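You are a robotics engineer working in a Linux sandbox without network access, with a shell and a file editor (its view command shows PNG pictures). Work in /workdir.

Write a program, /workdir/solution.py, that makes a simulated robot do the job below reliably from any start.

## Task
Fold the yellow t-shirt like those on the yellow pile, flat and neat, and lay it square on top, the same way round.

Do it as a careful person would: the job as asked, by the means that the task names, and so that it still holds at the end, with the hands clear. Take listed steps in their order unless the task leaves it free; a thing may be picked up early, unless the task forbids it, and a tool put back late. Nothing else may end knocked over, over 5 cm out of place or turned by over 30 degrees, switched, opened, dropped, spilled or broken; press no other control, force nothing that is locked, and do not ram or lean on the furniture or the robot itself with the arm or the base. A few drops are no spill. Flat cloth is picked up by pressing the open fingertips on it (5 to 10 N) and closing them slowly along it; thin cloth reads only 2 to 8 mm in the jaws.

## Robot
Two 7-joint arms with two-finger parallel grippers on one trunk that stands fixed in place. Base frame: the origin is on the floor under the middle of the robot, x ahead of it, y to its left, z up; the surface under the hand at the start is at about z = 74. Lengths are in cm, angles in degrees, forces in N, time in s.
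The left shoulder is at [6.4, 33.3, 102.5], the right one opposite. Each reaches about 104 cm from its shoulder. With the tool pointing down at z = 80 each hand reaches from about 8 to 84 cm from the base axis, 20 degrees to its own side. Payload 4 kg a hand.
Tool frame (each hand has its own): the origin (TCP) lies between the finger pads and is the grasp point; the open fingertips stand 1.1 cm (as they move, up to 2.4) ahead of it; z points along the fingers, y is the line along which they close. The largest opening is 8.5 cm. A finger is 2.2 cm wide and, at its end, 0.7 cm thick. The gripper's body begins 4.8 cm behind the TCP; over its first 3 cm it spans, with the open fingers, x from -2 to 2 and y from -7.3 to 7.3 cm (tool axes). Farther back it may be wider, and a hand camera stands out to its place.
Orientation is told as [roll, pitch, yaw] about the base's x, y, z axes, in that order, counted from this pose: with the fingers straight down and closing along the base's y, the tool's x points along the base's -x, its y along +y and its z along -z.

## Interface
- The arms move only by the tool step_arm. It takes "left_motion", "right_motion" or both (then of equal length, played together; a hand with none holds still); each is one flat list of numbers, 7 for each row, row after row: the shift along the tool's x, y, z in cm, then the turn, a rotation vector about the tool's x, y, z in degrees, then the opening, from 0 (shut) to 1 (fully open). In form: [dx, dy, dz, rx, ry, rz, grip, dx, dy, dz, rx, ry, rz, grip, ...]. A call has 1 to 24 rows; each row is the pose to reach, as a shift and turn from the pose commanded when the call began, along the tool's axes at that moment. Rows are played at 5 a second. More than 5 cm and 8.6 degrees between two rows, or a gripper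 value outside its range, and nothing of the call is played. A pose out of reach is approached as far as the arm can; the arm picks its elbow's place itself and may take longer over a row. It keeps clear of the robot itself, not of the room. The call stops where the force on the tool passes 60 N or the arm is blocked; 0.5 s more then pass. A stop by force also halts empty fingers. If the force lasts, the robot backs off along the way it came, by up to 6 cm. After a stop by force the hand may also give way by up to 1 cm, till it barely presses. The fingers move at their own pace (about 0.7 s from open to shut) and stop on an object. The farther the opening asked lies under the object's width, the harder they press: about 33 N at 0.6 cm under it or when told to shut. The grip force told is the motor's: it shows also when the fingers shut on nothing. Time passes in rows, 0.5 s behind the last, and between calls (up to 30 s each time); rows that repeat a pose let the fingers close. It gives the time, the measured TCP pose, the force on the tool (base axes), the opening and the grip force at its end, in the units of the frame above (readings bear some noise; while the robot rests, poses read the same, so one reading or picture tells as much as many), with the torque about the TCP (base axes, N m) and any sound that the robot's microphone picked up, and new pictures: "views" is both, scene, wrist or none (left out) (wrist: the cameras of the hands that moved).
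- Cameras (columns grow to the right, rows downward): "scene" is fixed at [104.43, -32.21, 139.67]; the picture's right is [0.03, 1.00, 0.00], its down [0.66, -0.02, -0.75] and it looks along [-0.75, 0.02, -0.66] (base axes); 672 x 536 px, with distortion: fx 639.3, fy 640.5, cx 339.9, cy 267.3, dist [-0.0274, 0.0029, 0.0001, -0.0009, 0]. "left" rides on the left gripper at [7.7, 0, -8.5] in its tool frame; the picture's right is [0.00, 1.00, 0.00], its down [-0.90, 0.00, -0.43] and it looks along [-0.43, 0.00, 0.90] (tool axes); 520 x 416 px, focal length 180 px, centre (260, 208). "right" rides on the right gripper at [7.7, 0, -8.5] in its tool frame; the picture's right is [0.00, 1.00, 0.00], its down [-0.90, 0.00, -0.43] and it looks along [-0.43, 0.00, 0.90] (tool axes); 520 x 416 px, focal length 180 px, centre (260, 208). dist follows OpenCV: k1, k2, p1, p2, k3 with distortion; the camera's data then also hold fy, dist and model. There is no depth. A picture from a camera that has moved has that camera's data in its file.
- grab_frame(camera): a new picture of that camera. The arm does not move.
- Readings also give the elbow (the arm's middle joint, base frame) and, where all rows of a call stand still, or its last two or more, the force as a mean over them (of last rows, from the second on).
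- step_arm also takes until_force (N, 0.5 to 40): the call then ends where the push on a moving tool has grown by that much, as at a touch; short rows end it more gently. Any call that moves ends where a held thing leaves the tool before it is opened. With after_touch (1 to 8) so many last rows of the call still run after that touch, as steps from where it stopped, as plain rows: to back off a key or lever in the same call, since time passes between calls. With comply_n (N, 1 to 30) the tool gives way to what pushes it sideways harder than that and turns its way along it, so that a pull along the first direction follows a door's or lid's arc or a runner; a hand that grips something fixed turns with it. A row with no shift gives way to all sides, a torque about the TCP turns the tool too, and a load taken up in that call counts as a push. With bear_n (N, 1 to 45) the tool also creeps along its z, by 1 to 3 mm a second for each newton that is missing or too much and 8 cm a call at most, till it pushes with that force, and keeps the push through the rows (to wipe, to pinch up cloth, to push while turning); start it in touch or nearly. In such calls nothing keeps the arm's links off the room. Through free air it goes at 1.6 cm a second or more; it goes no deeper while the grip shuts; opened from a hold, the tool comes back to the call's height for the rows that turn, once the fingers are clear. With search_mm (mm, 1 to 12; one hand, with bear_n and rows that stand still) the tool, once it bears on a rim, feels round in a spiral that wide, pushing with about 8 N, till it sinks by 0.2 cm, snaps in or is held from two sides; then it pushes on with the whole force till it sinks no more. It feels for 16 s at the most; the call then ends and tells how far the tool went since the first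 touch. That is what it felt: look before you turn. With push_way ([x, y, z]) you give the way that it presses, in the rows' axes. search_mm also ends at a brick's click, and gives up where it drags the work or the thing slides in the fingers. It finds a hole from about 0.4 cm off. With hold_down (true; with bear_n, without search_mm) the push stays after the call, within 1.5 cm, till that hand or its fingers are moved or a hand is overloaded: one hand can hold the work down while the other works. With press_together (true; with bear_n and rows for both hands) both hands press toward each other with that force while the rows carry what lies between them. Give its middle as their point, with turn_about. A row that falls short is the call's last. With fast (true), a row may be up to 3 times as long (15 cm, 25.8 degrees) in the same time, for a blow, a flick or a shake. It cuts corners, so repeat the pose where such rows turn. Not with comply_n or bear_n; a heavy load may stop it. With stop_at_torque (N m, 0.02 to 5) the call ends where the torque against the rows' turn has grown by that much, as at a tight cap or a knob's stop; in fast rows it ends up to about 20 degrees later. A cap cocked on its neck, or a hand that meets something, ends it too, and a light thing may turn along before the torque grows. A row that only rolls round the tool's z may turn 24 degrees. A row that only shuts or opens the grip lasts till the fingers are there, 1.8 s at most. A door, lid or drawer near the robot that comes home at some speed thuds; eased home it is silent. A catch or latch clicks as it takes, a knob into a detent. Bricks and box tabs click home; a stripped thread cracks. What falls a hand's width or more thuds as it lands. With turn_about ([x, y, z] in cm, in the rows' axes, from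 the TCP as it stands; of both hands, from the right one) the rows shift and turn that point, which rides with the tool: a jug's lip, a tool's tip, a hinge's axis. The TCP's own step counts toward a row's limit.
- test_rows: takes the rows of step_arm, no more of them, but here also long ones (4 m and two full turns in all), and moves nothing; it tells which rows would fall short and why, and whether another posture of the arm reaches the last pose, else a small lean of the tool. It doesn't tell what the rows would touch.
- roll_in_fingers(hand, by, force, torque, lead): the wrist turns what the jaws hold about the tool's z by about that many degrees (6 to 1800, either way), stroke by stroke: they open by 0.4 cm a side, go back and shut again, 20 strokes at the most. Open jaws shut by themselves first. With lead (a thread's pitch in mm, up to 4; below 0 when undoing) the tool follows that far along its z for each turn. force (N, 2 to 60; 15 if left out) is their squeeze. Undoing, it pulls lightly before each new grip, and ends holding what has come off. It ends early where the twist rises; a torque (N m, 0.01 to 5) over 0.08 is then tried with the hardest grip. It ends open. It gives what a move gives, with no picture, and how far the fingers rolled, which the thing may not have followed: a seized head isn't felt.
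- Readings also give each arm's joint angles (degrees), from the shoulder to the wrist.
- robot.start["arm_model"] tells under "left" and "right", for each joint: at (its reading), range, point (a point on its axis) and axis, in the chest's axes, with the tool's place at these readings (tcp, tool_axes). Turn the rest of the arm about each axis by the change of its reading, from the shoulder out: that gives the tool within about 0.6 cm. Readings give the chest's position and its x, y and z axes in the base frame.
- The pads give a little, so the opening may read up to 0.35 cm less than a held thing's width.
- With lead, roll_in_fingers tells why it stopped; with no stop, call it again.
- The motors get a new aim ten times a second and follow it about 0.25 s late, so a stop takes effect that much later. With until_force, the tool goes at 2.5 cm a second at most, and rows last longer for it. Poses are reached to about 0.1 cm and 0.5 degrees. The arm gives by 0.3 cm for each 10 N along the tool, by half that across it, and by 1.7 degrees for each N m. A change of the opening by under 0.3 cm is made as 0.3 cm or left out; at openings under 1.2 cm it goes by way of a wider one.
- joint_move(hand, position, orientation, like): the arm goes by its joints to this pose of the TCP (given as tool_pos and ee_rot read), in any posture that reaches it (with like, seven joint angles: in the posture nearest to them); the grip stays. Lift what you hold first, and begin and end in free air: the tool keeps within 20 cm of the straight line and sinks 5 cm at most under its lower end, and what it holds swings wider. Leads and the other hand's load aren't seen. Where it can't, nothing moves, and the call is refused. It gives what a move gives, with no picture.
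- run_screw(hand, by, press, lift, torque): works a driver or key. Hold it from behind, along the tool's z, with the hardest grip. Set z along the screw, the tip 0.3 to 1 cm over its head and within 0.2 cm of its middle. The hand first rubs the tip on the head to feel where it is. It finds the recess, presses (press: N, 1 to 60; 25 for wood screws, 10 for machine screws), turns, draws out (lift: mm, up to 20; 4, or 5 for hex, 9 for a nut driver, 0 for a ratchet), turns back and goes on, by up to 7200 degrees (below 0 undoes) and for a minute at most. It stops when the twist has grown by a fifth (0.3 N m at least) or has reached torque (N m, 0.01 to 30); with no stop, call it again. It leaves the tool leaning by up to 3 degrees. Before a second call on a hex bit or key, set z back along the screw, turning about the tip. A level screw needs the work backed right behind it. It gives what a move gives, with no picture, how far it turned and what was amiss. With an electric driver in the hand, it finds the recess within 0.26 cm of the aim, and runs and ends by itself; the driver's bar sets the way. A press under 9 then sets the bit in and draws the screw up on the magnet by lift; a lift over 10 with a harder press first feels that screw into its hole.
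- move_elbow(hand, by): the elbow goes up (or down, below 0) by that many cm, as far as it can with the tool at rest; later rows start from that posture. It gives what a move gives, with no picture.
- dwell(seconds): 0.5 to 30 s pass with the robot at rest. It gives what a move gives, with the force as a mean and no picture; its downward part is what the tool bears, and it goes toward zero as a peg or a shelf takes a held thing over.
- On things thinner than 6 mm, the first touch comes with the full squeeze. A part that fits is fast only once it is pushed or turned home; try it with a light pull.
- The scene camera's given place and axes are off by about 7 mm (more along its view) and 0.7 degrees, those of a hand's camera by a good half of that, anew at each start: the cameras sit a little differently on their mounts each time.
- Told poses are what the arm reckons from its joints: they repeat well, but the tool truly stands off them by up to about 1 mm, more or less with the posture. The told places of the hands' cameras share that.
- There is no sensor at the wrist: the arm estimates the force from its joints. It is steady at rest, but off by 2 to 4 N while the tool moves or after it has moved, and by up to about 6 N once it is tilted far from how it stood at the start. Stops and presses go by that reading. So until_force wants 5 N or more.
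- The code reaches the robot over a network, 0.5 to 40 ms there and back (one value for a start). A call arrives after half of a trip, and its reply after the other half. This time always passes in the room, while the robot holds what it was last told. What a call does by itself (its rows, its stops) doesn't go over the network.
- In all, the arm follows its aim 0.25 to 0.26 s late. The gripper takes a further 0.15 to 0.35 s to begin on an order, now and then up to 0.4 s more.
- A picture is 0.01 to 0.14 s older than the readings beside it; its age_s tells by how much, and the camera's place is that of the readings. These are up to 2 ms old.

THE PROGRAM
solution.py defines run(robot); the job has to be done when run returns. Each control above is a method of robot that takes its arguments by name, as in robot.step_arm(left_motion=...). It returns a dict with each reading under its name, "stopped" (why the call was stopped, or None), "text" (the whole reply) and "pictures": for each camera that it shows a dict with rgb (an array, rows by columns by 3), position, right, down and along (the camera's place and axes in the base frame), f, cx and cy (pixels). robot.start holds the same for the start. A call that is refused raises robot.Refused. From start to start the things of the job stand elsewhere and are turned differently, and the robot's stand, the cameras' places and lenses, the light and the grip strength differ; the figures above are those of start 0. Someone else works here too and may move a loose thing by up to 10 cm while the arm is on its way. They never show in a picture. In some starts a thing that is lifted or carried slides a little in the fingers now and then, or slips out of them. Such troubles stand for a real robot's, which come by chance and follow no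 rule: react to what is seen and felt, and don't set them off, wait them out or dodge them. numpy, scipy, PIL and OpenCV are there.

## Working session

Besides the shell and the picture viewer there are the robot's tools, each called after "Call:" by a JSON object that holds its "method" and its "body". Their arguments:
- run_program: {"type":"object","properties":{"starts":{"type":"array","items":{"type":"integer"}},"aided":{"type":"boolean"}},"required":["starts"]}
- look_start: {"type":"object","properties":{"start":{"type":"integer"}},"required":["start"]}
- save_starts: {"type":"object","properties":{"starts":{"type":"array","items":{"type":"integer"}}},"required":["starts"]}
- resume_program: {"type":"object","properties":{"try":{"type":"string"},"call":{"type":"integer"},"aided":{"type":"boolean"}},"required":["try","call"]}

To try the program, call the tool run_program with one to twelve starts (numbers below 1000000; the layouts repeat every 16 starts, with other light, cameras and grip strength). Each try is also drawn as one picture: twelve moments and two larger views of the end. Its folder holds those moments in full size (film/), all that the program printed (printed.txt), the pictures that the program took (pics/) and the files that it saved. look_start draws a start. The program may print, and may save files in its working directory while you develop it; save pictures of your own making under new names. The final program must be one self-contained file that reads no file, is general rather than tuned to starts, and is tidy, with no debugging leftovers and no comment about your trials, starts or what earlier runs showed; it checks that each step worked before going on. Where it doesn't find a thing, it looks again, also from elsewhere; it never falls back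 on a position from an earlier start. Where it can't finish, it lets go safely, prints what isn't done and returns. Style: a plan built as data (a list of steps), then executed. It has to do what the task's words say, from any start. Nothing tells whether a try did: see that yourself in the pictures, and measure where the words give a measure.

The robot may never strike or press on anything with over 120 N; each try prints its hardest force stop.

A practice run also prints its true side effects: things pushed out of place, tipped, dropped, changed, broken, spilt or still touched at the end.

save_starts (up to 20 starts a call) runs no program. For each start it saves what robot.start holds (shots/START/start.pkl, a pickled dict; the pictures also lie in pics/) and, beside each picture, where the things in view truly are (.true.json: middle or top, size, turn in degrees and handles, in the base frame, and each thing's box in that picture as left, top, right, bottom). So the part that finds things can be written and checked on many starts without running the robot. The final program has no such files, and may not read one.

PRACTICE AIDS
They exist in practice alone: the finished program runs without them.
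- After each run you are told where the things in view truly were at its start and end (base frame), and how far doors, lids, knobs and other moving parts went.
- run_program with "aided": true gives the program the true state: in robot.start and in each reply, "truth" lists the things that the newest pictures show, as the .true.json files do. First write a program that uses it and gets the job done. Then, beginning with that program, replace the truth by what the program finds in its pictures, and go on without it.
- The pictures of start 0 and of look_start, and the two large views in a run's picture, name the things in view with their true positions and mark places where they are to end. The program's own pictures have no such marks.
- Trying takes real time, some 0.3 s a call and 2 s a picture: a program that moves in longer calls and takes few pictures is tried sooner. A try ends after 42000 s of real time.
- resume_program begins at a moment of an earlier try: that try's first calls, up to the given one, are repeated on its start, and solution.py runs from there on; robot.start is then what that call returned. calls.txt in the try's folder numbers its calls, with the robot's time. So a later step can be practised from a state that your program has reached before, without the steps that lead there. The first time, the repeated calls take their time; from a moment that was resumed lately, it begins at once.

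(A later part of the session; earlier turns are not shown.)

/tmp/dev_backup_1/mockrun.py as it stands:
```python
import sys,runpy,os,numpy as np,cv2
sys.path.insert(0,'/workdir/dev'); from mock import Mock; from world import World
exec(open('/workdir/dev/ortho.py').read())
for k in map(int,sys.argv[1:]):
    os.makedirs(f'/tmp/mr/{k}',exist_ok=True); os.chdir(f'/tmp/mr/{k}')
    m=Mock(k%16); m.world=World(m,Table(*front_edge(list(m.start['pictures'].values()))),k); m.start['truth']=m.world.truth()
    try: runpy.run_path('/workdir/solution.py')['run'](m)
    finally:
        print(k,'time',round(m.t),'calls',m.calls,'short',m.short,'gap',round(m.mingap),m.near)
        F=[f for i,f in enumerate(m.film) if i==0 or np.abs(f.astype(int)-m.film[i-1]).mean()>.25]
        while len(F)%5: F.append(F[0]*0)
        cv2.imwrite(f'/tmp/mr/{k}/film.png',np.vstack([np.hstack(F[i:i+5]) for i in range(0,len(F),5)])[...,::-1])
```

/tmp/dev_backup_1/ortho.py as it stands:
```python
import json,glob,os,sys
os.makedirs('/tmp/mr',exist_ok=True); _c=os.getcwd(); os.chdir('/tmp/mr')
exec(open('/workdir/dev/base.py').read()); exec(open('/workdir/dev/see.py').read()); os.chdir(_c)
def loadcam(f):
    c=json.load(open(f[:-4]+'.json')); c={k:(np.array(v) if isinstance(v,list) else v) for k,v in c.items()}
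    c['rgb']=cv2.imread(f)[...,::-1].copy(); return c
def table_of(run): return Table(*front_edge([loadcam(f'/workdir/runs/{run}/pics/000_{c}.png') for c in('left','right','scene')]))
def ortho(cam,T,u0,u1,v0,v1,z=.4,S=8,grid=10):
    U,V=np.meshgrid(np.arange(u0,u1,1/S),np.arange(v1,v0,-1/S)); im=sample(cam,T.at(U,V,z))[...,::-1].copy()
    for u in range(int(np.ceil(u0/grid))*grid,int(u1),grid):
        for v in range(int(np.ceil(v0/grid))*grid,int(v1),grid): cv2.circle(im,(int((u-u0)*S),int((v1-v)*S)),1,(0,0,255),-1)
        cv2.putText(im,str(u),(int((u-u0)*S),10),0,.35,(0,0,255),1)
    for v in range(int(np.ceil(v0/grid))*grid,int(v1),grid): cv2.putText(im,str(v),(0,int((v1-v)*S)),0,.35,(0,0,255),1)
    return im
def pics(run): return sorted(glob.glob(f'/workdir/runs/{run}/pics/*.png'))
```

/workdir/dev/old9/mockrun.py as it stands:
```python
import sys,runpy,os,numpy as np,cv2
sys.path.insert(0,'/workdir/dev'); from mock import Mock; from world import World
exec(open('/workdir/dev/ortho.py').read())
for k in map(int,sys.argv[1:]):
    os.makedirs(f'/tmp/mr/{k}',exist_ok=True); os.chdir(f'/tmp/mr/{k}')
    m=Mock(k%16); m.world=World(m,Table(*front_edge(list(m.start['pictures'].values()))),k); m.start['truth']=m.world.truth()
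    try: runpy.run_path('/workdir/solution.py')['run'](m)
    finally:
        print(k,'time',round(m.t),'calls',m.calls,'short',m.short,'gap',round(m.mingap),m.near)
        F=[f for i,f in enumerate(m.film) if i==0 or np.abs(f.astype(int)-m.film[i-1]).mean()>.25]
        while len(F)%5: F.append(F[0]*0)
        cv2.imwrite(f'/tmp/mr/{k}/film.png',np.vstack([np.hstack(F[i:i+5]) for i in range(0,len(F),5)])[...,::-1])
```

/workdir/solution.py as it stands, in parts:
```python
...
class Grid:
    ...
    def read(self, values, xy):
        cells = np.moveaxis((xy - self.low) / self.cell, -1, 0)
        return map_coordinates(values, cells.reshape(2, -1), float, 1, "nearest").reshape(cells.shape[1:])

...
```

```bash
cd /workdir && sed -n 470,910p dev/d_job.py
```

```text
        beside = Frame(parkings.origin + 35 * left_of(self.into) - 28 * self.into, self.into)
        cost += (reaching(parkings, PILE_STATIONS) + twisting(parkings, PILE_STATIONS) + pushing(parkings, self.pile) / 2
                 + cramping(beside, HALVED_ROOM, lambda xy: ROOM.read(self.room, xy)) / 4
                 + over(lean_needed("right", beside.at(RIGHT, 36), 0).clip(0, 60) - 8) / 5)
        waitings, waiting_cost = self.pile_places([0])
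        onward = cost + pushing(waitings[:, None], parkings) / 2
        trip = pushing(self.pile, waitings)
        spots, spot_cost = self.rank(self.frames(LENGTH / 2, np.arange(0, 151, 5)), FLAT_STATIONS, FLAT_ROOM, 0, 600)
        cost = (spot_cost[:, None] + waiting_cost + trip + onward.min(1)
                + cramping(spots, FLAT_ROOM, lambda xy: self.pile_gap(xy[:, None], waitings))
                + over(2 - self.pile_gap(self.view.rim[::6, None], waitings).min(0)) ** 2 / 2 * (trip > 0))
        spot, waiting = np.unravel_index(np.argmin(cost), cost.shape)
        self.spot, self.waiting, self.parking = spots[spot], waitings[waiting], parkings[np.argmin(onward[waiting])]
        log(f'   PLACES spot {self.uv(self.spot.at(0, 22))} up {wrap(angle(self.spot.up) - angle(self.into)):.0f} cost {spot_cost[spot]:.1f} {cost.min():.1f}; pile {self.uv(self.pile.origin)} up {wrap(angle(self.pile.up) - angle(self.into)):.0f} waits {self.uv(self.waiting.origin)} parks {self.uv(self.parking.origin)} own {r1(self.pile.own(self.parking.origin))} turn {turn_between(self.pile.up, self.parking.up):.0f}')  #dev

    def uv(self, p): return r1([(p - SHOULDER["left"][:2]) @ -left_of(self.into), p @ self.into - self.edge])  #dev
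  #dev
    def place_is_clear(self):
        return apart(self.pile.origin, self.waiting.origin) < PARKED

    def clear_place(self):
        """Slides the pile to where it waits, unless it is there."""
        self.move_pile(self.waiting, self.view)

    def look_at_shirt(self, height=52, level=0.4):
        self.view = self.shirt_view(self.look(self.place, height), self.place, height=level)
        return self.view

    def find_shirt(self):
        for attempt in range(5):
            place = self.place if attempt == 0 else self.spot.at(0, LENGTH / 2) + 20 * (attempt - 1) / 3 * way(120 * attempt)
            with suppress(Setback):
                view = self.shirt_view(self.look(place, 40 if attempt == 0 else 55), place, 60)
                self.place = view.centre
                return view if apart(view.centre, place) < 8 else self.look_at_shirt(46)
        self.stacked = self.edges is not None
        raise Setback("the shirt is not on the table")

    def take(self, part, grips, **heights):
        self.parts.update(dict.fromkeys(grips, part))
        self.pinch(grips, **heights)

    def pick_up(self):
        """The right hand takes the shirt off the pile, or off the table."""
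        stacked, self.stacked = self.stacked, False
        if stacked:
            self.travel({"left": self.rest_pose("left")})
            self.take(None, {"right": Grip(self.pile.at(4.5, 4), -self.pile.right, opening=3.0)}, rest=self.top + 1.5, clear=3.5)
            self.go({"right": (self.tip("right") + 25 * UP,)})
            return
        view, (place, part) = self.find_shirt(), self.lead
        scores = view.sharpness() if place is None else -apart(view.rim, place) / 20
        point, inward = view.grip(scores - over(effort("right", view.rim) - 2) / 10 - over(5 - self.free(view.rim)) / 30
                                  - over(1.5 - ROOM.read(self.inside, view.rim)))
        view.draw(f'v{self.calls:03d}_tip', self.spot, marks=[point]); self.tell(self.spot); log('   lead', part, place is not None)  #dev
        self.take(part, {"right": Grip(point + 1.8 * inward, inward, opening=3.5)}, clear=2.5)

    def draw_out(self, tries=4):
        """Hangs the shirt from one hand and draws it out on the table; the other hand takes its far end.
        Unless the hands then hold the ends of a diagonal, the same is done again from that end."""
        if not tries:
            raise Setback("the shirt does not hang out to its length")
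        holder = self.holding()[0]
        taker, part = other(holder), self.parts[holder]
        first, last = (self.spot.at(-10, 47), self.spot.at(-2, -3))[::1 if holder == "right" else -1]
        top, tail = above(first, 52), first + 0.22 * (last - first)
        self.place, self.lead, self.lays = self.spot.at(0, LENGTH / 2), (None, None), 0
        self.stacked, self.overlap = False, np.zeros(2)
        self.go({holder: (above(self.tip(holder)[:2], np.clip(self.tip(holder)[2] - TABLE_Z + 14, 0, 52)),)},
                {holder: (top, tool(bearing(holder, top)))}, {"rows": 2}, {holder: (above(last, 11), tool(bearing(holder, last)))})
        self.check_hold([holder])
        self.show(f'drawn out by {holder} {part}')  #dev
        self.travel({taker: view_pose(taker, tail, 30)})
        view = self.shirt_view(self.picture(taker), tail, 36)
        point, inward = view.grip(apart(view.rim, last) - over(effort(taker, view.rim) - 3) - 5 * over(0.5 - ROOM.read(self.inside, view.rim)))
        view.draw(f'v{self.calls:03d}_tail', self.spot, marks=[point]); self.tell(self.spot)  #dev
        if effort(taker, point) > 50:
            raise Setback("the shirt's far end is out of reach")
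        bundled = apart(point, last) < max(29, apart(view.rim, last).max() - 5)
        again = bundled or part not in ("neck", "sleeve", "hem")
        log('   tail', round(apart(point, last), 1), again)  #dev
        if again:
            self.clear([holder])
        self.take(None if bundled else TAIL[part], {taker: Grip(point + 1.8 * inward, inward, opening=3.5)})
        if again:
            self.draw_out(tries - 1)

    def lay_diagonal(self):
        """Lays the shirt down by its diagonal, and the right hand lets go."""
        self.tauten(min(self.span() + 8, 45))
        x, y, turn = (a.ravel() for a in np.meshgrid(np.arange(-14, 23, 3), np.arange(14, 48, 3), np.arange(-70, 31, 10)))
        self.diagonal = frame = self.best_frame(Frame(self.spot.at(x, y), way(angle(-self.spot.up) + turn)), DIAGONAL_STATIONS,
                                                DIAGONAL_ROOM, np.hypot(x - 10, y - 26) / 15 + np.abs(turn + 20) / 30)
        ends = {"left": frame.at(self.span() / 2, 0), "right": frame.at(-self.span() / 2, 0)}
        self.lay(self.hang(ends, frame.up, ramp(27, 7), 1.3, LOOSE))
        self.let_go({"right": -frame.up})
        self.place, self.lead = frame.at(4, 15), (ends["right"], self.parts["right"])

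    def open_out(self):
        """Takes the rim that lies farthest from the diagonal, and lays the shirt by that and by what the left hand holds.
        Where the diagonal ends at the neck, these are the corners of the hem."""
        frame, held, by_neck = self.diagonal, self.tip("left")[:2], self.parts["right"] == "neck"
        view = self.look_at_shirt(44)
        x, y = frame.own(view.rim)
        point, inward = view.grip(0.94 * y + 0.34 * x - 9 * over(apart(view.rim, held) - 34) - over(effort("right", view.rim) - 3))
        view.draw(f'v{self.calls:03d}_corner', self.spot, marks=[point]); self.tell(self.spot); log('   corner', by_neck, r1(frame.own(point)), round(apart(point, held), 1), 'effort', round(effort('right', point), 1), 'area', round(view.area(view.mask)))  #dev
        self.hem_next = not by_neck
        if not by_neck and view.area(view.mask) > 950:
            return self.clear(["left"])
        if apart(point, held) < 16.5 or frame.own(point)[1] < 12 or ROOM.read(self.inside, point) < 0:
            raise Setback("no second corner shows")
        self.take("hem" if by_neck else None, {"right": Grip(point + 2 * inward, inward, opening=3.5)})
        self.lay_flat("hem")

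    def lay_flat(self, part):
        """Lays the shirt, held by its hem or by its top, on the working place."""
        self.tauten(max(WIDEST[part], self.span() + 3.5))
        y, half = LEVEL[part], self.span() / 2
        trail = self.spot.up if part == "hem" else -self.spot.up
        self.place = self.spot.at(0, LENGTH / 2)
        ends = {"left": self.spot.at(-half, y), "right": self.spot.at(half, y)}
        self.lay(self.hang(ends, trail, ramp(max(y + 1.7, LENGTH - y), 8), 0.9, LOOSE))
        self.let_go({hand: -1.5 * trail for hand in HANDS})

    def end_grips(self, part):
        """Grips on the corners of the hem, the shoulders or the sleeves, and a cost for laying the shirt by them."""
        view, grips = self.view, {}
        x, y = self.shirt.own(view.rim)
        for hand, side in zip(HANDS, (-x, x)):
            scores = {"hem": np.minimum(side, BODY + 2) - y, "shoulder": side + 0.75 * y - 3 * over(side - 14.5),
                      "sleeve": side - 0.3 * np.abs(y - 33) - over(26 - y)}[part]
            point, inward = view.grip(scores - 9 * over(1 - ROOM.read(self.inside, view.rim)))
            grips[hand] = Grip(point + 2.3 * inward, inward, facing(self.shirt.right), 3.0)
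        left, right = (grips[hand].place for hand in HANDS)
        return grips, (effort("left", left) / 3 + effort("right", right) / 3 + 3 * max(crowding(left, right, height) for height in (0, 11))
                       + over(20 - apart(left, right)) + over(abs(wrap(angle(right - left) - angle(self.spot.right))) - 110))

    def lies_flat(self, misfit, slack):
        """Whether the shirt lies spread and face up."""
        view, upper = self.view, flat_shape()[1] > 15
        log(f'[{self.calls}] t={self.state["clock"]} FLAT top {np.abs(misfit[upper]).mean():.2f} max {np.abs(misfit[upper]).max():.1f} low {np.abs(misfit[~upper]).mean():.2f} wrinkles {self.wrinkles(view, self.shirt, 2 * BODY, 20, 39):.2f} area {view.area(view.mask):.0f} print {view.area(view.print):.0f} at {r1(self.shirt.own(view.emblem))} collar {view.collar(self.shirt)} middle {r1(self.spot.own(self.shirt.at(0, 22)))} turn {wrap(angle(self.shirt.up) - angle(self.spot.up)):.0f} slack {slack:.2f}'); view.draw(f'v{self.calls:03d}_flat', self.shirt, flat_shape()); self.tell(self.shirt)  #dev
        return view.area(view.print) > 76 and abs(wrap(angle(self.shirt.up) - angle(self.spot.up))) < 45 and slack > max(
            np.abs(misfit[upper]).mean() / 0.45, np.abs(misfit[upper]).max() / 1.3, np.abs(misfit[~upper]).mean() / 0.9,
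            apart(self.shirt.at(0, PRINT), view.emblem) / 1.3, self.wrinkles(view, self.shirt, 2 * BODY, 20, 39) / 0.2)

    def see_open(self):
        """Looks whether the shirt lies flat, and if not, by what it can be laid flatter or else picked up."""
        self.clear_place()
        view, self.holds = self.look_at_shirt(), []
        self.shirt, misfit = view.fit_spread(self.spot.up)
        self.place, area = view.centre, view.area(view.mask)
        self.lead = (self.shirt.at(6.5 if view.face_up else -6.5, 43), "neck") if area > 880 else (None, None)
        if self.lies_flat(misfit, 1 + 0.15 * self.lays):
            return
        if area < 880 or area > 1100 and not view.face_up:
            raise Setback("the shirt does not lie open and face up")
        left, right = (grip.place for grip in self.end_grips("shoulder")[0].values())
        top = "shoulder" if apart(left, right) > (20 if self.lays == 0 else 22) else "sleeve"
        parts = ("hem", top) if self.hem_next else (top, "hem")
        self.holds = [part for part in parts[:1 if self.lays else 2] if self.end_grips(part)[1] < 9]
        log('   holds', [(p, round(self.end_grips(p)[1], 1), r1([self.shirt.own(g.place) for g in self.end_grips(p)[0].values()])) for p in parts])  #dev
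        if not self.holds or self.lays >= (3 if abs(self.shirt.own(view.emblem)[0]) > 3 else 6):
            raise Setback("the shirt does not come to lie flat")

    def spread(self):
        """Lays the shirt by its top and its hem in turn until it lies flat.
        Only a wide hold at the top brings the side seams to its edges."""
        while self.holds:
            if self.state["clock"] > V['stop']: raise Setback('cut')  #dev
            part, self.lays = self.holds[0], self.lays + 1
            self.take(part, self.end_grips(part)[0])
            self.lay_flat(part)
            self.hem_next = part != "hem" and self.span() > 25
            self.see_open()

    def halved_place(self):
        """Where the halved shirt is to lie: clear of the pile, and turned so that the left hand twists little to and from there."""
        def twist(frame, *held):
            return angle(frame.up) - bearing("left", frame.at(*held))

        frames, parked = self.frames(33, np.arange(-30, 101, 5)), self.parking
        cost = (cramping(frames, HALVED_ROOM, lambda xy: self.pile_gap(xy, parked) - 2)
                + (wrap(twist(frames, -BODY, HALF) - twist(self.shirt, -BODY, HALF)) / 75) ** 2
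                + (wrap(twist(frames, RIGHT, HALF) - twist(parked, RIGHT, -10)) / 45) ** 2
                + apart(frames.at(0, 33), self.place) / 40 + lean_needed("right", frames.at(RIGHT, 42), 0).clip(0) / 8)
        return self.best_frame(frames, HALVED_STATIONS, HALVED_ROOM, cost)

    def fold_half(self):
        """Hangs the shirt by the middles of its sides and lays it down, the hem's half underneath."""
        flat, self.shirt = self.shirt, self.halved_place()
        middle = flat.at(0, flat.own(self.view.emblem)[1] - PRINT + HALF)
        headings = facing(way(angle(flat.right) - 0.35 * wrap(angle(self.shirt.up) - angle(flat.up))))
        log('   HALVED at', self.uv(self.shirt.at(0, 33)), 'up', round(wrap(angle(self.shirt.up) - angle(self.into))))  #dev
        self.take("waist", {hand: Grip(middle + out * (min(self.view.extent(middle, out), BODY + 1) - 1.7), -out, headings)
                            for hand, out in zip(HANDS, (-flat.right, flat.right))})
        half, trail = self.span() / 2 + 1, self.shirt.up
        ends = {"left": self.shirt.at(-half, HALF), "right": self.shirt.at(half, HALF)}
        self.lay(self.hang(ends, trail, ramp(HALF, 4), 1.1, LAYING))
        self.let_go({hand: -1.5 * trail for hand in HANDS})
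        self.place = self.shirt.at(0, 33)

    def see_halved(self):
        """Finds the halved shirt's axes from its fold and its print. If it does not lie well, it is opened again by its sleeves."""
        view = self.look_at_shirt(40, 0.6)
        if view.area(view.print) < 50:
            raise Setback("the halved shirt does not show its print")
        fold, _, misfit = view.fit(lambda: both_sides(((1, 0), (13, 0), 6)), Frame(view.emblem - 4.5 * self.shirt.up, self.shirt.up))
        x, y = fold.own(view.grid.xy[view.print])
        self.shirt = shirt = Frame(fold.at(x.mean(), y.max() - EARS), fold.up)
        self.place, self.collar, near = shirt.at(0, 33), view.collar(shirt), EARS - y.max()
        far = [view.extent(shirt.at(at, 0), shirt.up) for at in (-13, LEFT, RIGHT, 13)]
        sides = [view.extent(shirt.at(0, near + 2), out) for out in (-shirt.right, shirt.right)]
        self.edges = near, max(LENGTH - 0.3, far[1], far[2])
        log(f'[{self.calls}] t={self.state["clock"]} HALVED near {near:.1f} far {r1(far)} sides {r1(sides)} crooked {np.abs(misfit).mean():.2f} wrinkles {self.wrinkles(view, shirt, 20, near + 1, 39):.2f} print {view.area(view.print):.0f} collar {self.collar}'); view.draw(f'v{self.calls:03d}_halved', shirt, flat_shape()); self.tell(shirt)  #dev
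        hem_shows = max(far[0], far[3]) > 2 * near - 2.4
        if (abs(near - 21.3) > 2.1 or not hem_shows or min(far) < 37.5 or max(far) > LENGTH + 2.5 or min(sides) < BODY - 3
                or np.abs(misfit).mean() > 0.8 or self.wrinkles(view, shirt, 20, near + 1, 39) > 0.4):
            grips, cost = self.end_grips("sleeve")
            self.hem_next, self.lays = True, 1
            if cost < 9:
                self.clear_place()
                self.take("sleeve", grips)
                self.lay_flat("sleeve")
            raise Setback("the halves did not lie neatly on each other")

    def fetch_pile(self):
        """Measures the pile anew, for someone may have moved it, and slides it into the reach of both hands."""
        before = self.pile
        self.measure_pile(before)
        if apart(self.pile.origin, before.origin) > 3:
            self.home = Frame(self.home.origin + self.pile.origin - before.origin,
                              turned(self.home.up, turn_between(before.up, self.pile.up)))
        self.move_pile(self.parking, self.view, 3.5)

    def line_ends(self, left_x, right_x, margin):
        """Both ends of a side fold's line: at the cross fold, and at the shoulder, a margin inside the hem that lies underneath."""
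        near = self.edges[0]
        return self.shirt.at(left_x, near + 1.5), self.shirt.at(right_x, np.clip(2 * near, 40.5, 43.1) - margin)

    def take_halved(self):
        """Pinches the line of the right side fold through all layers."""
        self.see_halved()
        shirt, (left, right) = self.shirt, self.line_ends(RIGHT, RIGHT + self.collar, 1.9)
        planned = self.stances({hand: above(self.pile.at(*at), self.top + 2) for hand, at in zip(HANDS, PILE_STATIONS[0])},
                               {"left": facing(self.pile.up)[:1], "right": facing(self.pile.up)}, STACKING)
        headings = {hand: [heading_of(planned[hand]) + angle(right - left) - angle(self.pile.up)] for hand in HANDS}
        self.take("waist", {"left": Grip(left, shirt.up, headings["left"], 3.6, 0.27),
                            "right": Grip(right, -shirt.up, headings["right"], 4.0, 0.27)}, rest=0.6)
        self.parts["right"] = None
        log('   TWIST halved', [round(wrap(2 * (heading_of(self.axes(h)) - angle(shirt.up))) / 2) for h in HANDS], 'lean', [round(np.degrees(np.arcsin(self.axes(h)[2, 0]))) for h in HANDS])  #dev

    def fold_right(self):
        """Lays the shirt on the pile from the left, so that its right side comes to lie under it."""
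        levels = np.array([self.shirt.own(self.tip(hand)[:2])[1] for hand in HANDS]) - np.mean(self.edges) + 0.7
        log('   held at', r1([self.shirt.own(self.tip(h)[:2]) for h in HANDS]), 'middle', round(np.mean(self.edges), 1))  #dev
        self.stacked = True
        ends = {hand: self.pile.at(RIGHT - 0.8, y) for hand, y in zip(HANDS, levels)}
        self.lay(self.hang(ends, -self.pile.right, [(27, 24), (19, 18)], 2.0, STACKING, self.top, 2.5))
        self.let_go({hand: 1.5 * self.pile.right for hand in HANDS})

    def find_on_pile(self, view):
        """Finds the shirt's axes on the pile, and gives how far its print and collar lie from their places."""
        if not view.face_up:
            raise Setback("the shirt's print does not show on the pile")
        x, y = self.pile.own(view.grid.xy[view.print])
        self.shirt = Frame(self.pile.at(x.mean(), y.max() - EARS), self.pile.up)
        self.collar = view.collar(self.shirt)
        rx, ry = self.pile.own(view.rim); log(f'[{self.calls}] t={self.state["clock"]} ON PILE x {r1([rx.min(), rx.max()])} y {r1([ry.min(), ry.max()])} half {r1(self.half)} print off {x.mean():.1f} {y.max() - EARS + np.mean(self.edges):.1f} collar {x.mean() + self.collar:.1f} area {view.area(view.print):.0f} wrinkles {self.wrinkles(view, self.pile, *FACE):.2f} overlap {r1(self.overlap)}'); view.draw(f'v{self.calls:03d}_stacked', Frame(self.pile.at(0, -20), self.pile.up), (CORNERS * self.half + (0, 20)).T); self.picture('scene'); self.tell(self.pile); self.picture('left')  #dev
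        return max(abs(x.mean()), abs(x.mean() + self.collar), abs(y.max() - EARS + np.mean(self.edges)))

    def check_right(self):
        view = self.pile_view(self.look(self.pile.origin, self.top + 34), self.pile.origin, self.top + 1.2)
        if type(self.robot).__name__ == 'Mock': self.shirt = Frame(self.pile.at(0, -33), self.pile.up); return  #dev
        x = self.pile.own(view.rim)[0]
        if self.find_on_pile(view) > 3.5 or x.max() > self.half[0] + 3 or x.min() > -self.half[0] - 1.5:
            raise Setback("the shirt's face does not lie on the pile with its left side hanging over")

    def follow_pile(self):
        """A pinch at the cross fold may swivel the pile about the other hand. While the shirt's left side is raised,
        the pile's left edge shows by how much; its own taper is allowed for."""
        pile, levels = self.pile, np.arange(-8, 1.5)
        with suppress(Setback):
            view = self.pile_view(self.picture("left"), pile.origin, self.top - 0.7)
            edge = np.array([view.extent(pile.at(0, y), -pile.right) for y in levels])
            up = turned(pile.up, np.clip(np.degrees(np.median(edge[5:] - edge[:5]) / 5) - 3.5, 0, 12))
            pivot = self.taken["right"][0][:2]
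            self.pile = Frame(Frame(pivot, up).at(*-np.array(pile.own(pivot))), up)
            log('   edge', r1(self.half[0] - edge), 'swivel', round(turn_between(pile.up, up), 1), 'truth', [(t['centre'], wrap(t['yaw'] + 90)) for k, t in self.truths.items() if k != 'shirt']); self.tell(self.pile)  #dev

    def fold_left(self):
        """Pinches the line of the left side fold, raises it until that side hangs free, and lays it back."""
        pile, x = self.pile, LEFT - self.pile.own(self.shirt.origin)[0]
        self.take(None, {hand: Grip(place, pile.right, facing(pile.up), 3.7, least)
                         for hand, place, least in zip(HANDS, self.line_ends(x, x, V['margin']), (0.27, V['least']))}, rest=self.top + 0.6, clear=2)
        log('   held at', r1([pile.own(self.tip(h)[:2]) for h in HANDS]))  #dev
        log('   TWIST left', [round(wrap(2 * (heading_of(self.axes(h)) - angle(pile.up))) / 2) for h in HANDS], 'lean', [round(np.degrees(np.arcsin(self.axes(h)[2, 0]))) for h in HANDS])  #dev
        ends = {hand: pile.at(LEFT + 0.8, pile.own(self.tip(hand)[:2])[1]) for hand in HANDS}
        legs = self.hang(ends, pile.right + 0.15 * pile.up, [(13.5, 13.8), (7.3, 9.3)], 2.0, STACKING, self.top, 2.5)
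        self.follow_pile()
        shift = np.r_[self.pile.at(*pile.own(ends["left"])) - ends["left"], 0]
        self.lay([{**leg, "left": (leg["left"][0] + shift, leg["left"][1])} for leg in legs])
        self.let_go({hand: -1.5 * self.pile.right for hand in HANDS})

    def pat(self):
        """Pats the side folds flat, and feels that the shirt is there."""
        with suppress(Setback): self.check_stack()  #dev
        points, felt = [self.pile.at(*at) for at in PATS], []
        axes = self.stances({"right": above(points[1], self.top + 2)}, {"right": facing(self.pile.right)}, PINCHING)["right"]
        self.travel({"right": (above(points[0], self.top + 14), axes, 6.5), "left": self.rest_pose("left")})
        for point in points:
            self.go({"right": (above(self.tip("right")[:2], self.top + 7),)}, {"right": (above(point, self.top + 7),)},
                    {"right": (above(point, self.top + 4.5),)})
            self.go({"right": (above(point, self.top - 1),), "step": 0.5}, until_force=6)
            felt.append(self.tip("right")[2] + 0.55 - TABLE_Z - self.top)   # open fingers are a little shorter
            self.back_off(5 * UP)
        self.go({"right": (self.tip("right") + 4 * UP,)})
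        log('   felt', r1(felt))  #dev
        self.stacked = max(felt) > 0.5
        if min(felt) < 0.3:
            raise Setback("the shirt does not cover the pile")

    def check_stack(self):
        pile, self.overlap = self.pile, np.zeros(2)
        view = self.pile_view(self.measure_pile(pile), pile.origin, self.top + 1.5)
        self.overlap, self.pile = np.array(pile.own(self.pile.origin)), pile
        if type(self.robot).__name__ == 'Mock': return  #dev
        overhang = (np.abs(pile.own(view.rim)).max(1) - self.half).max()
        log('   overhang', round(overhang, 1))  #dev
        if self.find_on_pile(view) > 3 or overhang > 1.9 or self.wrinkles(view, pile, *FACE) > 0.45:
            raise Setback("the shirt does not lie neatly on the pile")

    def carrier(self, height):
        """A hand that holds the shirt above this height, by a known part if possible."""
        hands = [hand for hand in HANDS[::-1] if hand in self.holding() and self.tip(hand)[2] > TABLE_Z + height]
        return max(hands, key=lambda hand: self.parts[hand] is not None, default=None)

    def clear(self, hands):
        """Opens these hands and takes them out of the way."""
        shut = {hand: np.zeros(2) for hand in hands if self.opening[hand] == 0}
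        if shut:
            self.let_go(shut)
        if self.into is not None:
            self.travel({hand: self.rest_pose(hand) for hand in hands})

    def recover(self, carrier):
        """After a setback: clears the hands, but for one that is to carry on with the shirt."""
        back = {hand: self.taken[hand] for hand in self.holding()
                if hand in self.taken and 3 < apart(self.tip(hand), self.taken[hand][0]) < 22}
        if back and not carrier:
            with suppress(Setback):
                self.go(back)
        for _ in range(3):
            with suppress(Setback):
                self.straighten(HANDS, 45)
                return self.clear([hand for hand in HANDS if hand != carrier])

    def put_down(self, hand):
        """Lays down the shirt that hangs from a hand."""
        top, end = above(self.spot.at(-4, 42), 50), above(self.spot.at(-8, 10), 6)
        with suppress(Setback):
            self.go({hand: (above(self.tip(hand)[:2], 45),)}, {hand: (top, tool(bearing(hand, top)))}, {hand: (end, tool(bearing(hand, end)))})
        self.recover(None)


@dataclass
class Step:
    aim: str
    action: Callable
    fallback: str                               # the step to go back to when this one does not work out
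    carry: float = 16                           # a hand that then holds the shirt higher than this draws it out anew


PLAN = [
    Step("map the table", Job.survey, "map the table"),
    Step("find the pile", Job.find_pile, "map the table"),
    Step("choose the working place", Job.choose_places, "map the table"),
    Step("clear the working place", Job.clear_place, "clear the working place"),
    Step("pick up the shirt", Job.pick_up, "pick up the shirt"),
    Step("draw the shirt out", Job.draw_out, "pick up the shirt", carry=1),
    Step("lay the shirt by its diagonal", Job.lay_diagonal, "pick up the shirt", carry=0),
    Step("open the shirt out", Job.open_out, "pick up the shirt"),
    Step("see how the shirt lies", Job.see_open, "pick up the shirt"),
    Step("spread the shirt", Job.spread, "see how the shirt lies"),
    Step("fold the shirt in half", Job.fold_half, "see how the shirt lies"),
    Step("check the halved shirt", Job.see_halved, "see how the shirt lies"),
    Step("bring the pile in reach of both hands", Job.fetch_pile, "bring the pile in reach of both hands"),
    Step("take the halved shirt", Job.take_halved, "check the halved shirt"),
    Step("lay the shirt on the pile with its right side under", Job.fold_right, "check the first side fold", carry=12),
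    Step("check the first side fold", Job.check_right, "clear the working place"),
    Step("fold the left side under", Job.fold_left, "check the first side fold", carry=np.inf),
    Step("pat the shirt flat", Job.pat, "clear the working place"),
    Step("check the shirt on the pile", Job.check_stack, "clear the working place"),
    Step("put the pile back", Job.return_pile, "put the pile back"),
]
MOST_SETBACKS, MOST_SECONDS = 12, 700


def run(robot):
    variants(robot)  #dev
    job, aims = Job(robot), [step.aim for step in PLAN]
    at, failed = 0, []
    while at < len(PLAN):
        step = PLAN[at]
        log(f'== {step.aim} t={job.state["clock"]} call {job.calls}')  #dev
        if job.state['clock'] > V['stop'] + 60 * (13 < at) and at != 8: log('END (cut)'); return  #dev
        try:
            step.action(job)
            if at > 3: job.picture('scene')  #dev
            at += 1
        except (Setback, ValueError, IndexError, KeyError, TypeError) as trouble:
            if not isinstance(trouble, Setback): import traceback; log(traceback.format_exc())  #dev
            print(f"Could not {step.aim}: {trouble}.")
            log('   SETBACK', trouble); job.show('setback'); job.picture('scene')  #dev
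            if job.state['clock'] > V['stop']: log('END (cut)'); return  #dev
            failed.append(step.aim)
            spent = len(failed) > MOST_SETBACKS or job.state["clock"] > MOST_SECONDS
            carrier = job.carrier(step.carry)
            job.recover(carrier)
            if carrier and (spent or failed[-3:] == [step.aim] * 3 or not job.place_is_clear()):
                job.put_down(carrier)
                at = aims.index("clear the working place")
            else:
                at = aims.index("draw the shirt out" if carrier else step.fallback)
            if spent:
                at = min(at, aims.index(step.aim)) if carrier else aims.index(step.aim)
                break
    undone = aims[at:]
    if undone and job.home is not None:
        with suppress(Setback):
            job.return_pile()
            undone.pop()
    print("Not done: " + "; ".join(undone) + "." if undone else "The shirt lies folded on the pile.")
    log('END', job.state['clock'], undone)  #dev
```

```bash
cd /workdir && python3 -c "import ast;ast.parse(open('solution.py').read())" && timeout 500 python3 dev/mockrun.py 2 9 2>&1 | tail -5
```

```text
2 time 248 calls 183 short 0 gap 16 {}
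  MOCK: joint_move left
  MOCK: joint_move right
The shirt lies folded on the pile.
9 time 301 calls 202 short 0 gap 15 {}
```

Call:
{"method": "run_program", "body": {"starts": [112,114,131,137,122,127,117,118,116,110,123,108], "aided": true}}

```text
start 112: the program ran to its end; ended at 250 s after 145 calls; force stops 0; side effects: none; picture: runs/018_start112/film.png
truly, at the start (base frame, cm): yellow t-shirt middle [66.6, -37.1, 76.6], its own corners (two of the hem, then the upper outer ends) [[67.6, -38.7, 74.1], [68.5, -32.0, 74.1], [69.0, -27.9, 74.5], [67.3, -47.0, 74.1]], the middle of its top edge [73.7, -28.0, 74.1], 24% lying open; folded yellow t-shirt middle [43.2, -55.8, 79.2], turned -153.0 degrees; folded yellow t-shirt middle [43.3, -56.9, 77.1], turned -152.0 degrees; folded yellow t-shirt middle [43.6, -56.0, 75.0], turned -155.0 degrees
truly, at the end (base frame, cm): yellow t-shirt middle [42.6, -54.9, 81.9], its own corners (two of the hem, then the upper outer ends) [[46.3, -64.1, 81.9], [49.0, -62.8, 80.4], [46.8, -51.1, 80.3], [46.7, -54.7, 81.1]], the middle of its top edge [48.0, -63.7, 82.5], 23% lying open; folded yellow t-shirt middle [42.9, -56.4, 79.2], turned -149.0 degrees; folded yellow t-shirt middle [43.0, -57.6, 77.1], turned -149.0 degrees; folded yellow t-shirt middle [43.3, -56.6, 75.0], turned -152.0 degrees
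The shirt lies folded on the pile.

start 114: the program ran to its end; ended at 297 s after 167 calls; force stops 0; side effects: none; picture: runs/018_start114/film.png
truly, at the start (base frame, cm): yellow t-shirt middle [59.9, -32.5, 76.6], its own corners (two of the hem, then the upper outer ends) [[61.1, -34.0, 74.1], [61.3, -27.3, 74.1], [61.4, -23.1, 74.5], [61.4, -42.3, 74.1]], the middle of its top edge [66.1, -22.9, 74.1], 24% lying open; folded yellow t-shirt middle [42.4, -68.7, 79.2], turned -168.0 degrees; folded yellow t-shirt middle [42.5, -69.3, 77.1], turned -167.0 degrees; folded yellow t-shirt middle [42.9, -68.6, 75.0], turned -170.0 degrees
truly, at the end (base frame, cm): yellow t-shirt middle [42.9, -67.7, 81.6], its own corners (two of the hem, then the upper outer ends) [[47.0, -77.4, 80.7], [47.2, -77.2, 80.4], [50.8, -67.6, 80.3], [44.9, -71.4, 81.1]], the middle of its top edge [44.6, -78.2, 82.5], 24% lying open; folded yellow t-shirt middle [43.5, -67.6, 79.2], turned -165.0 degrees; folded yellow t-shirt middle [43.7, -67.9, 77.1], turned -164.0 degrees; folded yellow t-shirt middle [44.2, -66.8, 75.0], turned -165.0 degrees
The shirt lies folded on the pile.

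start 131: the program ran to its end; ended at 326 s after 169 calls; force stops 0; side effects: none; picture: runs/018_start131/film.png
truly, at the start (base frame, cm): yellow t-shirt middle [63.3, -42.4, 76.6], its own corners (two of the hem, then the upper outer ends) [[64.6, -43.8, 74.1], [64.2, -37.1, 74.1], [63.9, -32.9, 74.5], [65.8, -52.0, 74.1]], the middle of its top edge [68.6, -32.2, 74.1], 24% lying open; folded yellow t-shirt middle [50.3, -70.9, 79.2], turned -141.0 degrees; folded yellow t-shirt middle [50.5, -72.1, 77.1], turned -140.0 degrees; folded yellow t-shirt middle [50.3, -71.4, 75.0], turned -143.0 degrees
truly, at the end (base frame, cm): yellow t-shirt middle [49.6, -68.1, 81.7], its own corners (two of the hem, then the upper outer ends) [[54.2, -60.2, 81.0], [55.2, -74.5, 81.0], [55.6, -65.4, 80.3], [56.7, -68.7, 80.9]], the middle of its top edge [58.2, -77.3, 80.4], 25% lying open; folded yellow t-shirt middle [50.2, -70.0, 79.2], turned -135.0 degrees; folded yellow t-shirt middle [51.1, -70.1, 77.1], turned -137.0 degrees; folded yellow t-shirt middle [50.5, -68.7, 75.0], turned -138.0 degrees
The shirt lies folded on the pile.

start 137: the program ran to its end; ended at 363 s after 188 calls; force stops 0; side effects: none; picture: runs/018_start137/film.png
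truly, at the start (base frame, cm): yellow t-shirt middle [66.3, -44.6, 76.6], its own corners (two of the hem, then the upper outer ends) [[66.5, -46.5, 74.1], [70.2, -41.0, 74.1], [72.6, -37.5, 74.5], [62.4, -53.7, 74.1]], the middle of its top edge [76.7, -39.8, 74.1], 24% lying open; folded yellow t-shirt middle [41.1, -84.2, 79.2], turned -134.0 degrees; folded yellow t-shirt middle [41.9, -85.1, 77.1], turned -133.0 degrees; folded yellow t-shirt middle [41.6, -84.3, 75.0], turned -136.0 degrees
truly, at the end (base frame, cm): yellow t-shirt middle [39.5, -83.2, 82.0], its own corners (two of the hem, then the upper outer ends) [[48.2, -80.7, 80.4], [44.5, -90.3, 80.4], [46.2, -83.2, 80.3], [46.3, -84.9, 81.1]], the middle of its top edge [46.0, -92.9, 81.4], 24% lying open; folded yellow t-shirt middle [40.5, -84.2, 79.2], turned -149.0 degrees; folded yellow t-shirt middle [40.5, -85.1, 77.1], turned -148.0 degrees; folded yellow t-shirt middle [40.0, -83.4, 75.0], turned -147.0 degrees
The shirt lies folded on the pile.

start 122: the program ran to its end; ended at 359 s after 186 calls; force stops 0; side effects: none; picture: runs/018_start122/film.png
truly, at the start (base frame, cm): yellow t-shirt middle [63.4, -6.5, 76.6], its own corners (two of the hem, then the upper outer ends) [[65.2, -7.0, 74.1], [61.5, -1.5, 74.1], [59.1, 2.0, 74.5], [70.4, -13.5, 74.1]], the middle of its top edge [62.7, 5.0, 74.1], 24% lying open
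truly, at the end (base frame, cm): yellow t-shirt middle [66.3, -46.6, 81.8], its own corners (two of the hem, then the upper outer ends) [[67.3, -40.5, 80.6], [73.5, -51.8, 81.0], [69.8, -44.0, 80.3], [70.8, -45.8, 81.7]], the middle of its top edge [78.1, -49.7, 81.1], 26% lying open; folded yellow t-shirt middle [66.6, -47.3, 79.2], turned -108.0 degrees; returns tray middle [74.0, 47.0, 77.5], turned -86.0 degrees
The shirt lies folded on the pile.

start 127: the program ran to its end; ended at 521 s after 258 calls; force stops 0; side effects: wj pile was pushed out of place; picture: runs/018_start127/film.png
truly, at the start (base frame, cm): yellow t-shirt middle [75.0, -18.7, 76.6], its own corners (two of the hem, then the upper outer ends) [[76.3, -20.1, 74.1], [76.0, -13.4, 74.1], [75.8, -9.2, 74.5], [77.3, -28.3, 74.1]], the middle of its top edge [80.5, -8.6, 74.1], 24% lying open; folded yellow t-shirt middle [65.9, -53.1, 79.2], turned -166.0 degrees; folded yellow t-shirt middle [66.0, -53.7, 77.1], turned -165.0 degrees; folded yellow t-shirt middle [66.4, -53.0, 75.0], turned -168.0 degrees
truly, at the end (base frame, cm): yellow t-shirt middle [66.8, -31.8, 74.7], its own corners (two of the hem, then the upper outer ends) [[83.2, -21.2, 74.2], [73.1, -49.6, 74.5], [61.5, -47.4, 74.1], [74.5, -12.1, 74.1]], the middle of its top edge [75.9, -35.1, 74.8], 55% lying open; folded yellow t-shirt middle [38.5, -58.5, 79.2], turned -172.0 degrees; folded yellow t-shirt middle [38.6, -58.0, 75.0], turned -169.0 degrees; folded yellow t-shirt middle [38.4, -59.0, 77.1], turned -169.0 degrees
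Could not check the first side fold: the shirt's face does not lie on the pile with its left side hanging over.
Could not pick up the shirt: stopped in row 6 (right hand): the held thing left the tool; the commanded pose is now the measured one.
Could not open the shirt out: the cloth has slipped from the fingers.

start 117: the program ran to its end; ended at 534 s after 282 calls; force stops 0; side effects: wj tee is still touched; picture: runs/018_start117/film.png
truly, at the start (base frame, cm): yellow t-shirt middle [60.1, -48.2, 76.6], its own corners (two of the hem, then the upper outer ends) [[60.2, -50.1, 74.1], [64.3, -44.9, 74.1], [66.9, -41.6, 74.5], [55.5, -57.0, 74.1]], the middle of its top edge [70.9, -44.1, 74.1], 24% lying open; folded yellow t-shirt middle [41.3, -68.4, 79.2], turned -108.0 degrees; folded yellow t-shirt middle [41.8, -69.2, 77.1], turned -107.0 degrees; folded yellow t-shirt middle [41.4, -68.5, 75.0], turned -109.0 degrees
truly, at the end (base frame, cm): yellow t-shirt middle [76.3, -38.2, 75.0], its own corners (two of the hem, then the upper outer ends) [[76.5, -16.4, 75.0], [53.5, -34.4, 74.8], [84.6, -37.4, 74.1], [78.8, -28.5, 75.0]], the middle of its top edge [89.1, -51.0, 74.8], 53% lying open; returns tray middle [99.7, -12.0, 77.5], turned -131.0 degrees; bagged shorts middle [122.3, -37.5, 82.4], turned -133.0 degrees; bagged shorts middle [122.3, -37.5, 79.0], turned -136.0 degrees; bagged shorts middle [122.3, -37.5, 75.7], turned -139.0 degrees
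Could not check the shirt on the pile: the shirt does not lie neatly on the pile.
Could not see how the shirt lies: the shirt does not lie open and face up.

start 118: the program ran to its end; ended at 532 s after 289 calls; force stops 0; side effects: wj tee is still touched; picture: runs/018_start118/film.png
truly, at the start (base frame, cm): yellow t-shirt middle [64.0, -38.3, 76.6], its own corners (two of the hem, then the upper outer ends) [[64.7, -40.1, 74.1], [66.7, -33.7, 74.1], [67.8, -29.6, 74.5], [63.0, -48.2, 74.1]], the middle of its top edge [72.5, -30.5, 74.1], 24% lying open; folded yellow t-shirt middle [51.9, -60.5, 79.2], turned -124.0 degrees; folded yellow t-shirt middle [53.1, -61.0, 77.1], turned -123.0 degrees; folded yellow t-shirt middle [52.9, -60.2, 75.0], turned -126.0 degrees
truly, at the end (base frame, cm): yellow t-shirt middle [78.0, -32.2, 75.0], its own corners (two of the hem, then the upper outer ends) [[75.3, -9.3, 75.5], [56.5, -28.2, 74.2], [83.5, -31.5, 77.2], [68.3, -37.0, 74.1]], the middle of its top edge [92.2, -44.5, 74.3], 45% lying open; returns tray middle [103.2, -1.4, 77.5], turned -131.0 degrees; bagged shorts middle [125.9, -26.9, 82.4], turned -133.0 degrees; bagged shorts middle [125.9, -26.9, 79.0], turned -136.0 degrees; folded yellow t-shirt middle [52.2, -60.9, 79.2], turned -121.0 degrees; folded yellow t-shirt middle [53.0, -61.1, 77.1], turned -120.0 degrees; folded yellow t-shirt middle [53.0, -60.3, 75.0], turned -121.0 degrees; bagged shorts middle [125.9, -26.9, 75.7], turned -139.0 degrees
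Could not check the shirt on the pile: the shirt does not lie neatly on the pile.
Could not see how the shirt lies: the shirt does not lie open and face up.
Could not see how the shirt lies: the shirt does not lie open and face up.

start 116: the program ran to its end; ended at 357 s after 192 calls; force stops 0; side effects: none; picture: runs/018_start116/film.png
truly, at the start (base frame, cm): yellow t-shirt middle [65.3, -46.4, 76.6], its own corners (two of the hem, then the upper outer ends) [[65.8, -48.2, 74.1], [68.7, -42.2, 74.1], [70.5, -38.4, 74.5], [62.8, -56.0, 74.1]], the middle of its top edge [74.9, -40.0, 74.1], 24% lying open; folded yellow t-shirt middle [45.0, -80.5, 79.2], turned -128.0 degrees; folded yellow t-shirt middle [46.2, -81.0, 77.1], turned -127.0 degrees; folded yellow t-shirt middle [46.0, -80.3, 75.0], turned -130.0 degrees
truly, at the end (base frame, cm): yellow t-shirt middle [45.5, -79.5, 81.9], its own corners (two of the hem, then the upper outer ends) [[51.6, -80.6, 80.4], [51.9, -85.9, 80.9], [49.7, -77.7, 80.4], [50.2, -77.9, 80.4]], the middle of its top edge [53.7, -86.1, 83.0], 24% lying open; folded yellow t-shirt middle [45.5, -80.0, 79.2], turned -132.0 degrees; folded yellow t-shirt middle [46.6, -80.4, 77.1], turned -131.0 degrees; folded yellow t-shirt middle [46.5, -78.9, 75.0], turned -132.0 degrees
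The shirt lies folded on the pile.

start 110: the program ran to its end; ended at 399 s after 200 calls; force stops 0; side effects: none; picture: runs/018_start110/film.png
truly, at the start (base frame, cm): yellow t-shirt middle [58.0, -49.2, 76.6], its own corners (two of the hem, then the upper outer ends) [[58.2, -51.1, 74.1], [62.0, -45.6, 74.1], [64.3, -42.1, 74.5], [54.2, -58.3, 74.1]], the middle of its top edge [68.4, -44.3, 74.1], 24% lying open; folded yellow t-shirt middle [32.3, -78.6, 79.2], turned -107.0 degrees; folded yellow t-shirt middle [32.9, -79.3, 77.1], turned -105.0 degrees; folded yellow t-shirt middle [32.5, -78.7, 75.0], turned -108.0 degrees
truly, at the end (base frame, cm): yellow t-shirt middle [31.5, -78.7, 81.8], its own corners (two of the hem, then the upper outer ends) [[35.3, -73.1, 80.7], [40.6, -83.7, 80.7], [35.9, -74.1, 80.3], [37.5, -76.7, 81.1]], the middle of its top edge [42.4, -81.1, 80.4], 25% lying open; folded yellow t-shirt middle [32.6, -78.2, 79.2], turned -110.0 degrees; folded yellow t-shirt middle [33.1, -79.1, 77.1], turned -109.0 degrees; folded yellow t-shirt middle [32.7, -77.9, 75.0], turned -108.0 degrees
The shirt lies folded on the pile.

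start 123: the program ran to its end; ended at 324 s after 176 calls; force stops 0; side effects: none; picture: runs/018_start123/film.png
truly, at the start (base frame, cm): yellow t-shirt middle [63.8, -27.7, 76.6], its own corners (two of the hem, then the upper outer ends) [[64.4, -29.5, 74.1], [66.7, -23.2, 74.1], [68.1, -19.2, 74.5], [62.2, -37.5, 74.1]], the middle of its top edge [72.7, -20.4, 74.1], 24% lying open; folded yellow t-shirt middle [42.6, -68.3, 79.2], turned -164.0 degrees; folded yellow t-shirt middle [42.8, -68.9, 77.1], turned -163.0 degrees; folded yellow t-shirt middle [43.1, -68.1, 75.0], turned -165.0 degrees
truly, at the end (base frame, cm): yellow t-shirt middle [42.6, -65.3, 82.0], its own corners (two of the hem, then the upper outer ends) [[50.2, -60.7, 80.3], [47.1, -75.0, 80.4], [43.8, -65.2, 81.9], [48.0, -63.7, 81.3]], the middle of its top edge [47.4, -76.3, 81.7], 25% lying open; folded yellow t-shirt middle [43.3, -67.4, 79.2], turned -160.0 degrees; folded yellow t-shirt middle [43.6, -67.9, 77.1], turned -158.0 degrees; folded yellow t-shirt middle [44.0, -66.5, 75.0], turned -159.0 degrees
The shirt lies folded on the pile.

start 108: the program ran to its end; ended at 334 s after 179 calls; force stops 0; side effects: none; picture: runs/018_start108/film.png
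truly, at the start (base frame, cm): yellow t-shirt middle [64.1, -39.9, 76.6], its own corners (two of the hem, then the upper outer ends) [[65.3, -41.4, 74.1], [65.4, -34.7, 74.1], [65.5, -30.5, 74.5], [65.8, -49.7, 74.1]], the middle of its top edge [70.2, -30.2, 74.1], 24% lying open; folded yellow t-shirt middle [49.7, -71.1, 79.2], turned -140.0 degrees; folded yellow t-shirt middle [50.0, -72.2, 77.1], turned -139.0 degrees; folded yellow t-shirt middle [49.8, -71.5, 75.0], turned -142.0 degrees
truly, at the end (base frame, cm): yellow t-shirt middle [49.0, -70.9, 81.7], its own corners (two of the hem, then the upper outer ends) [[56.0, -78.7, 80.9], [56.9, -77.5, 80.4], [52.9, -68.3, 80.3], [53.0, -71.7, 81.2]], the middle of its top edge [56.5, -78.4, 82.8], 25% lying open; folded yellow t-shirt middle [49.8, -70.2, 79.2], turned -138.0 degrees; folded yellow t-shirt middle [50.2, -71.0, 77.1], turned -137.0 degrees; folded yellow t-shirt middle [50.1, -70.1, 75.0], turned -138.0 degrees
The shirt lies folded on the pile.
```

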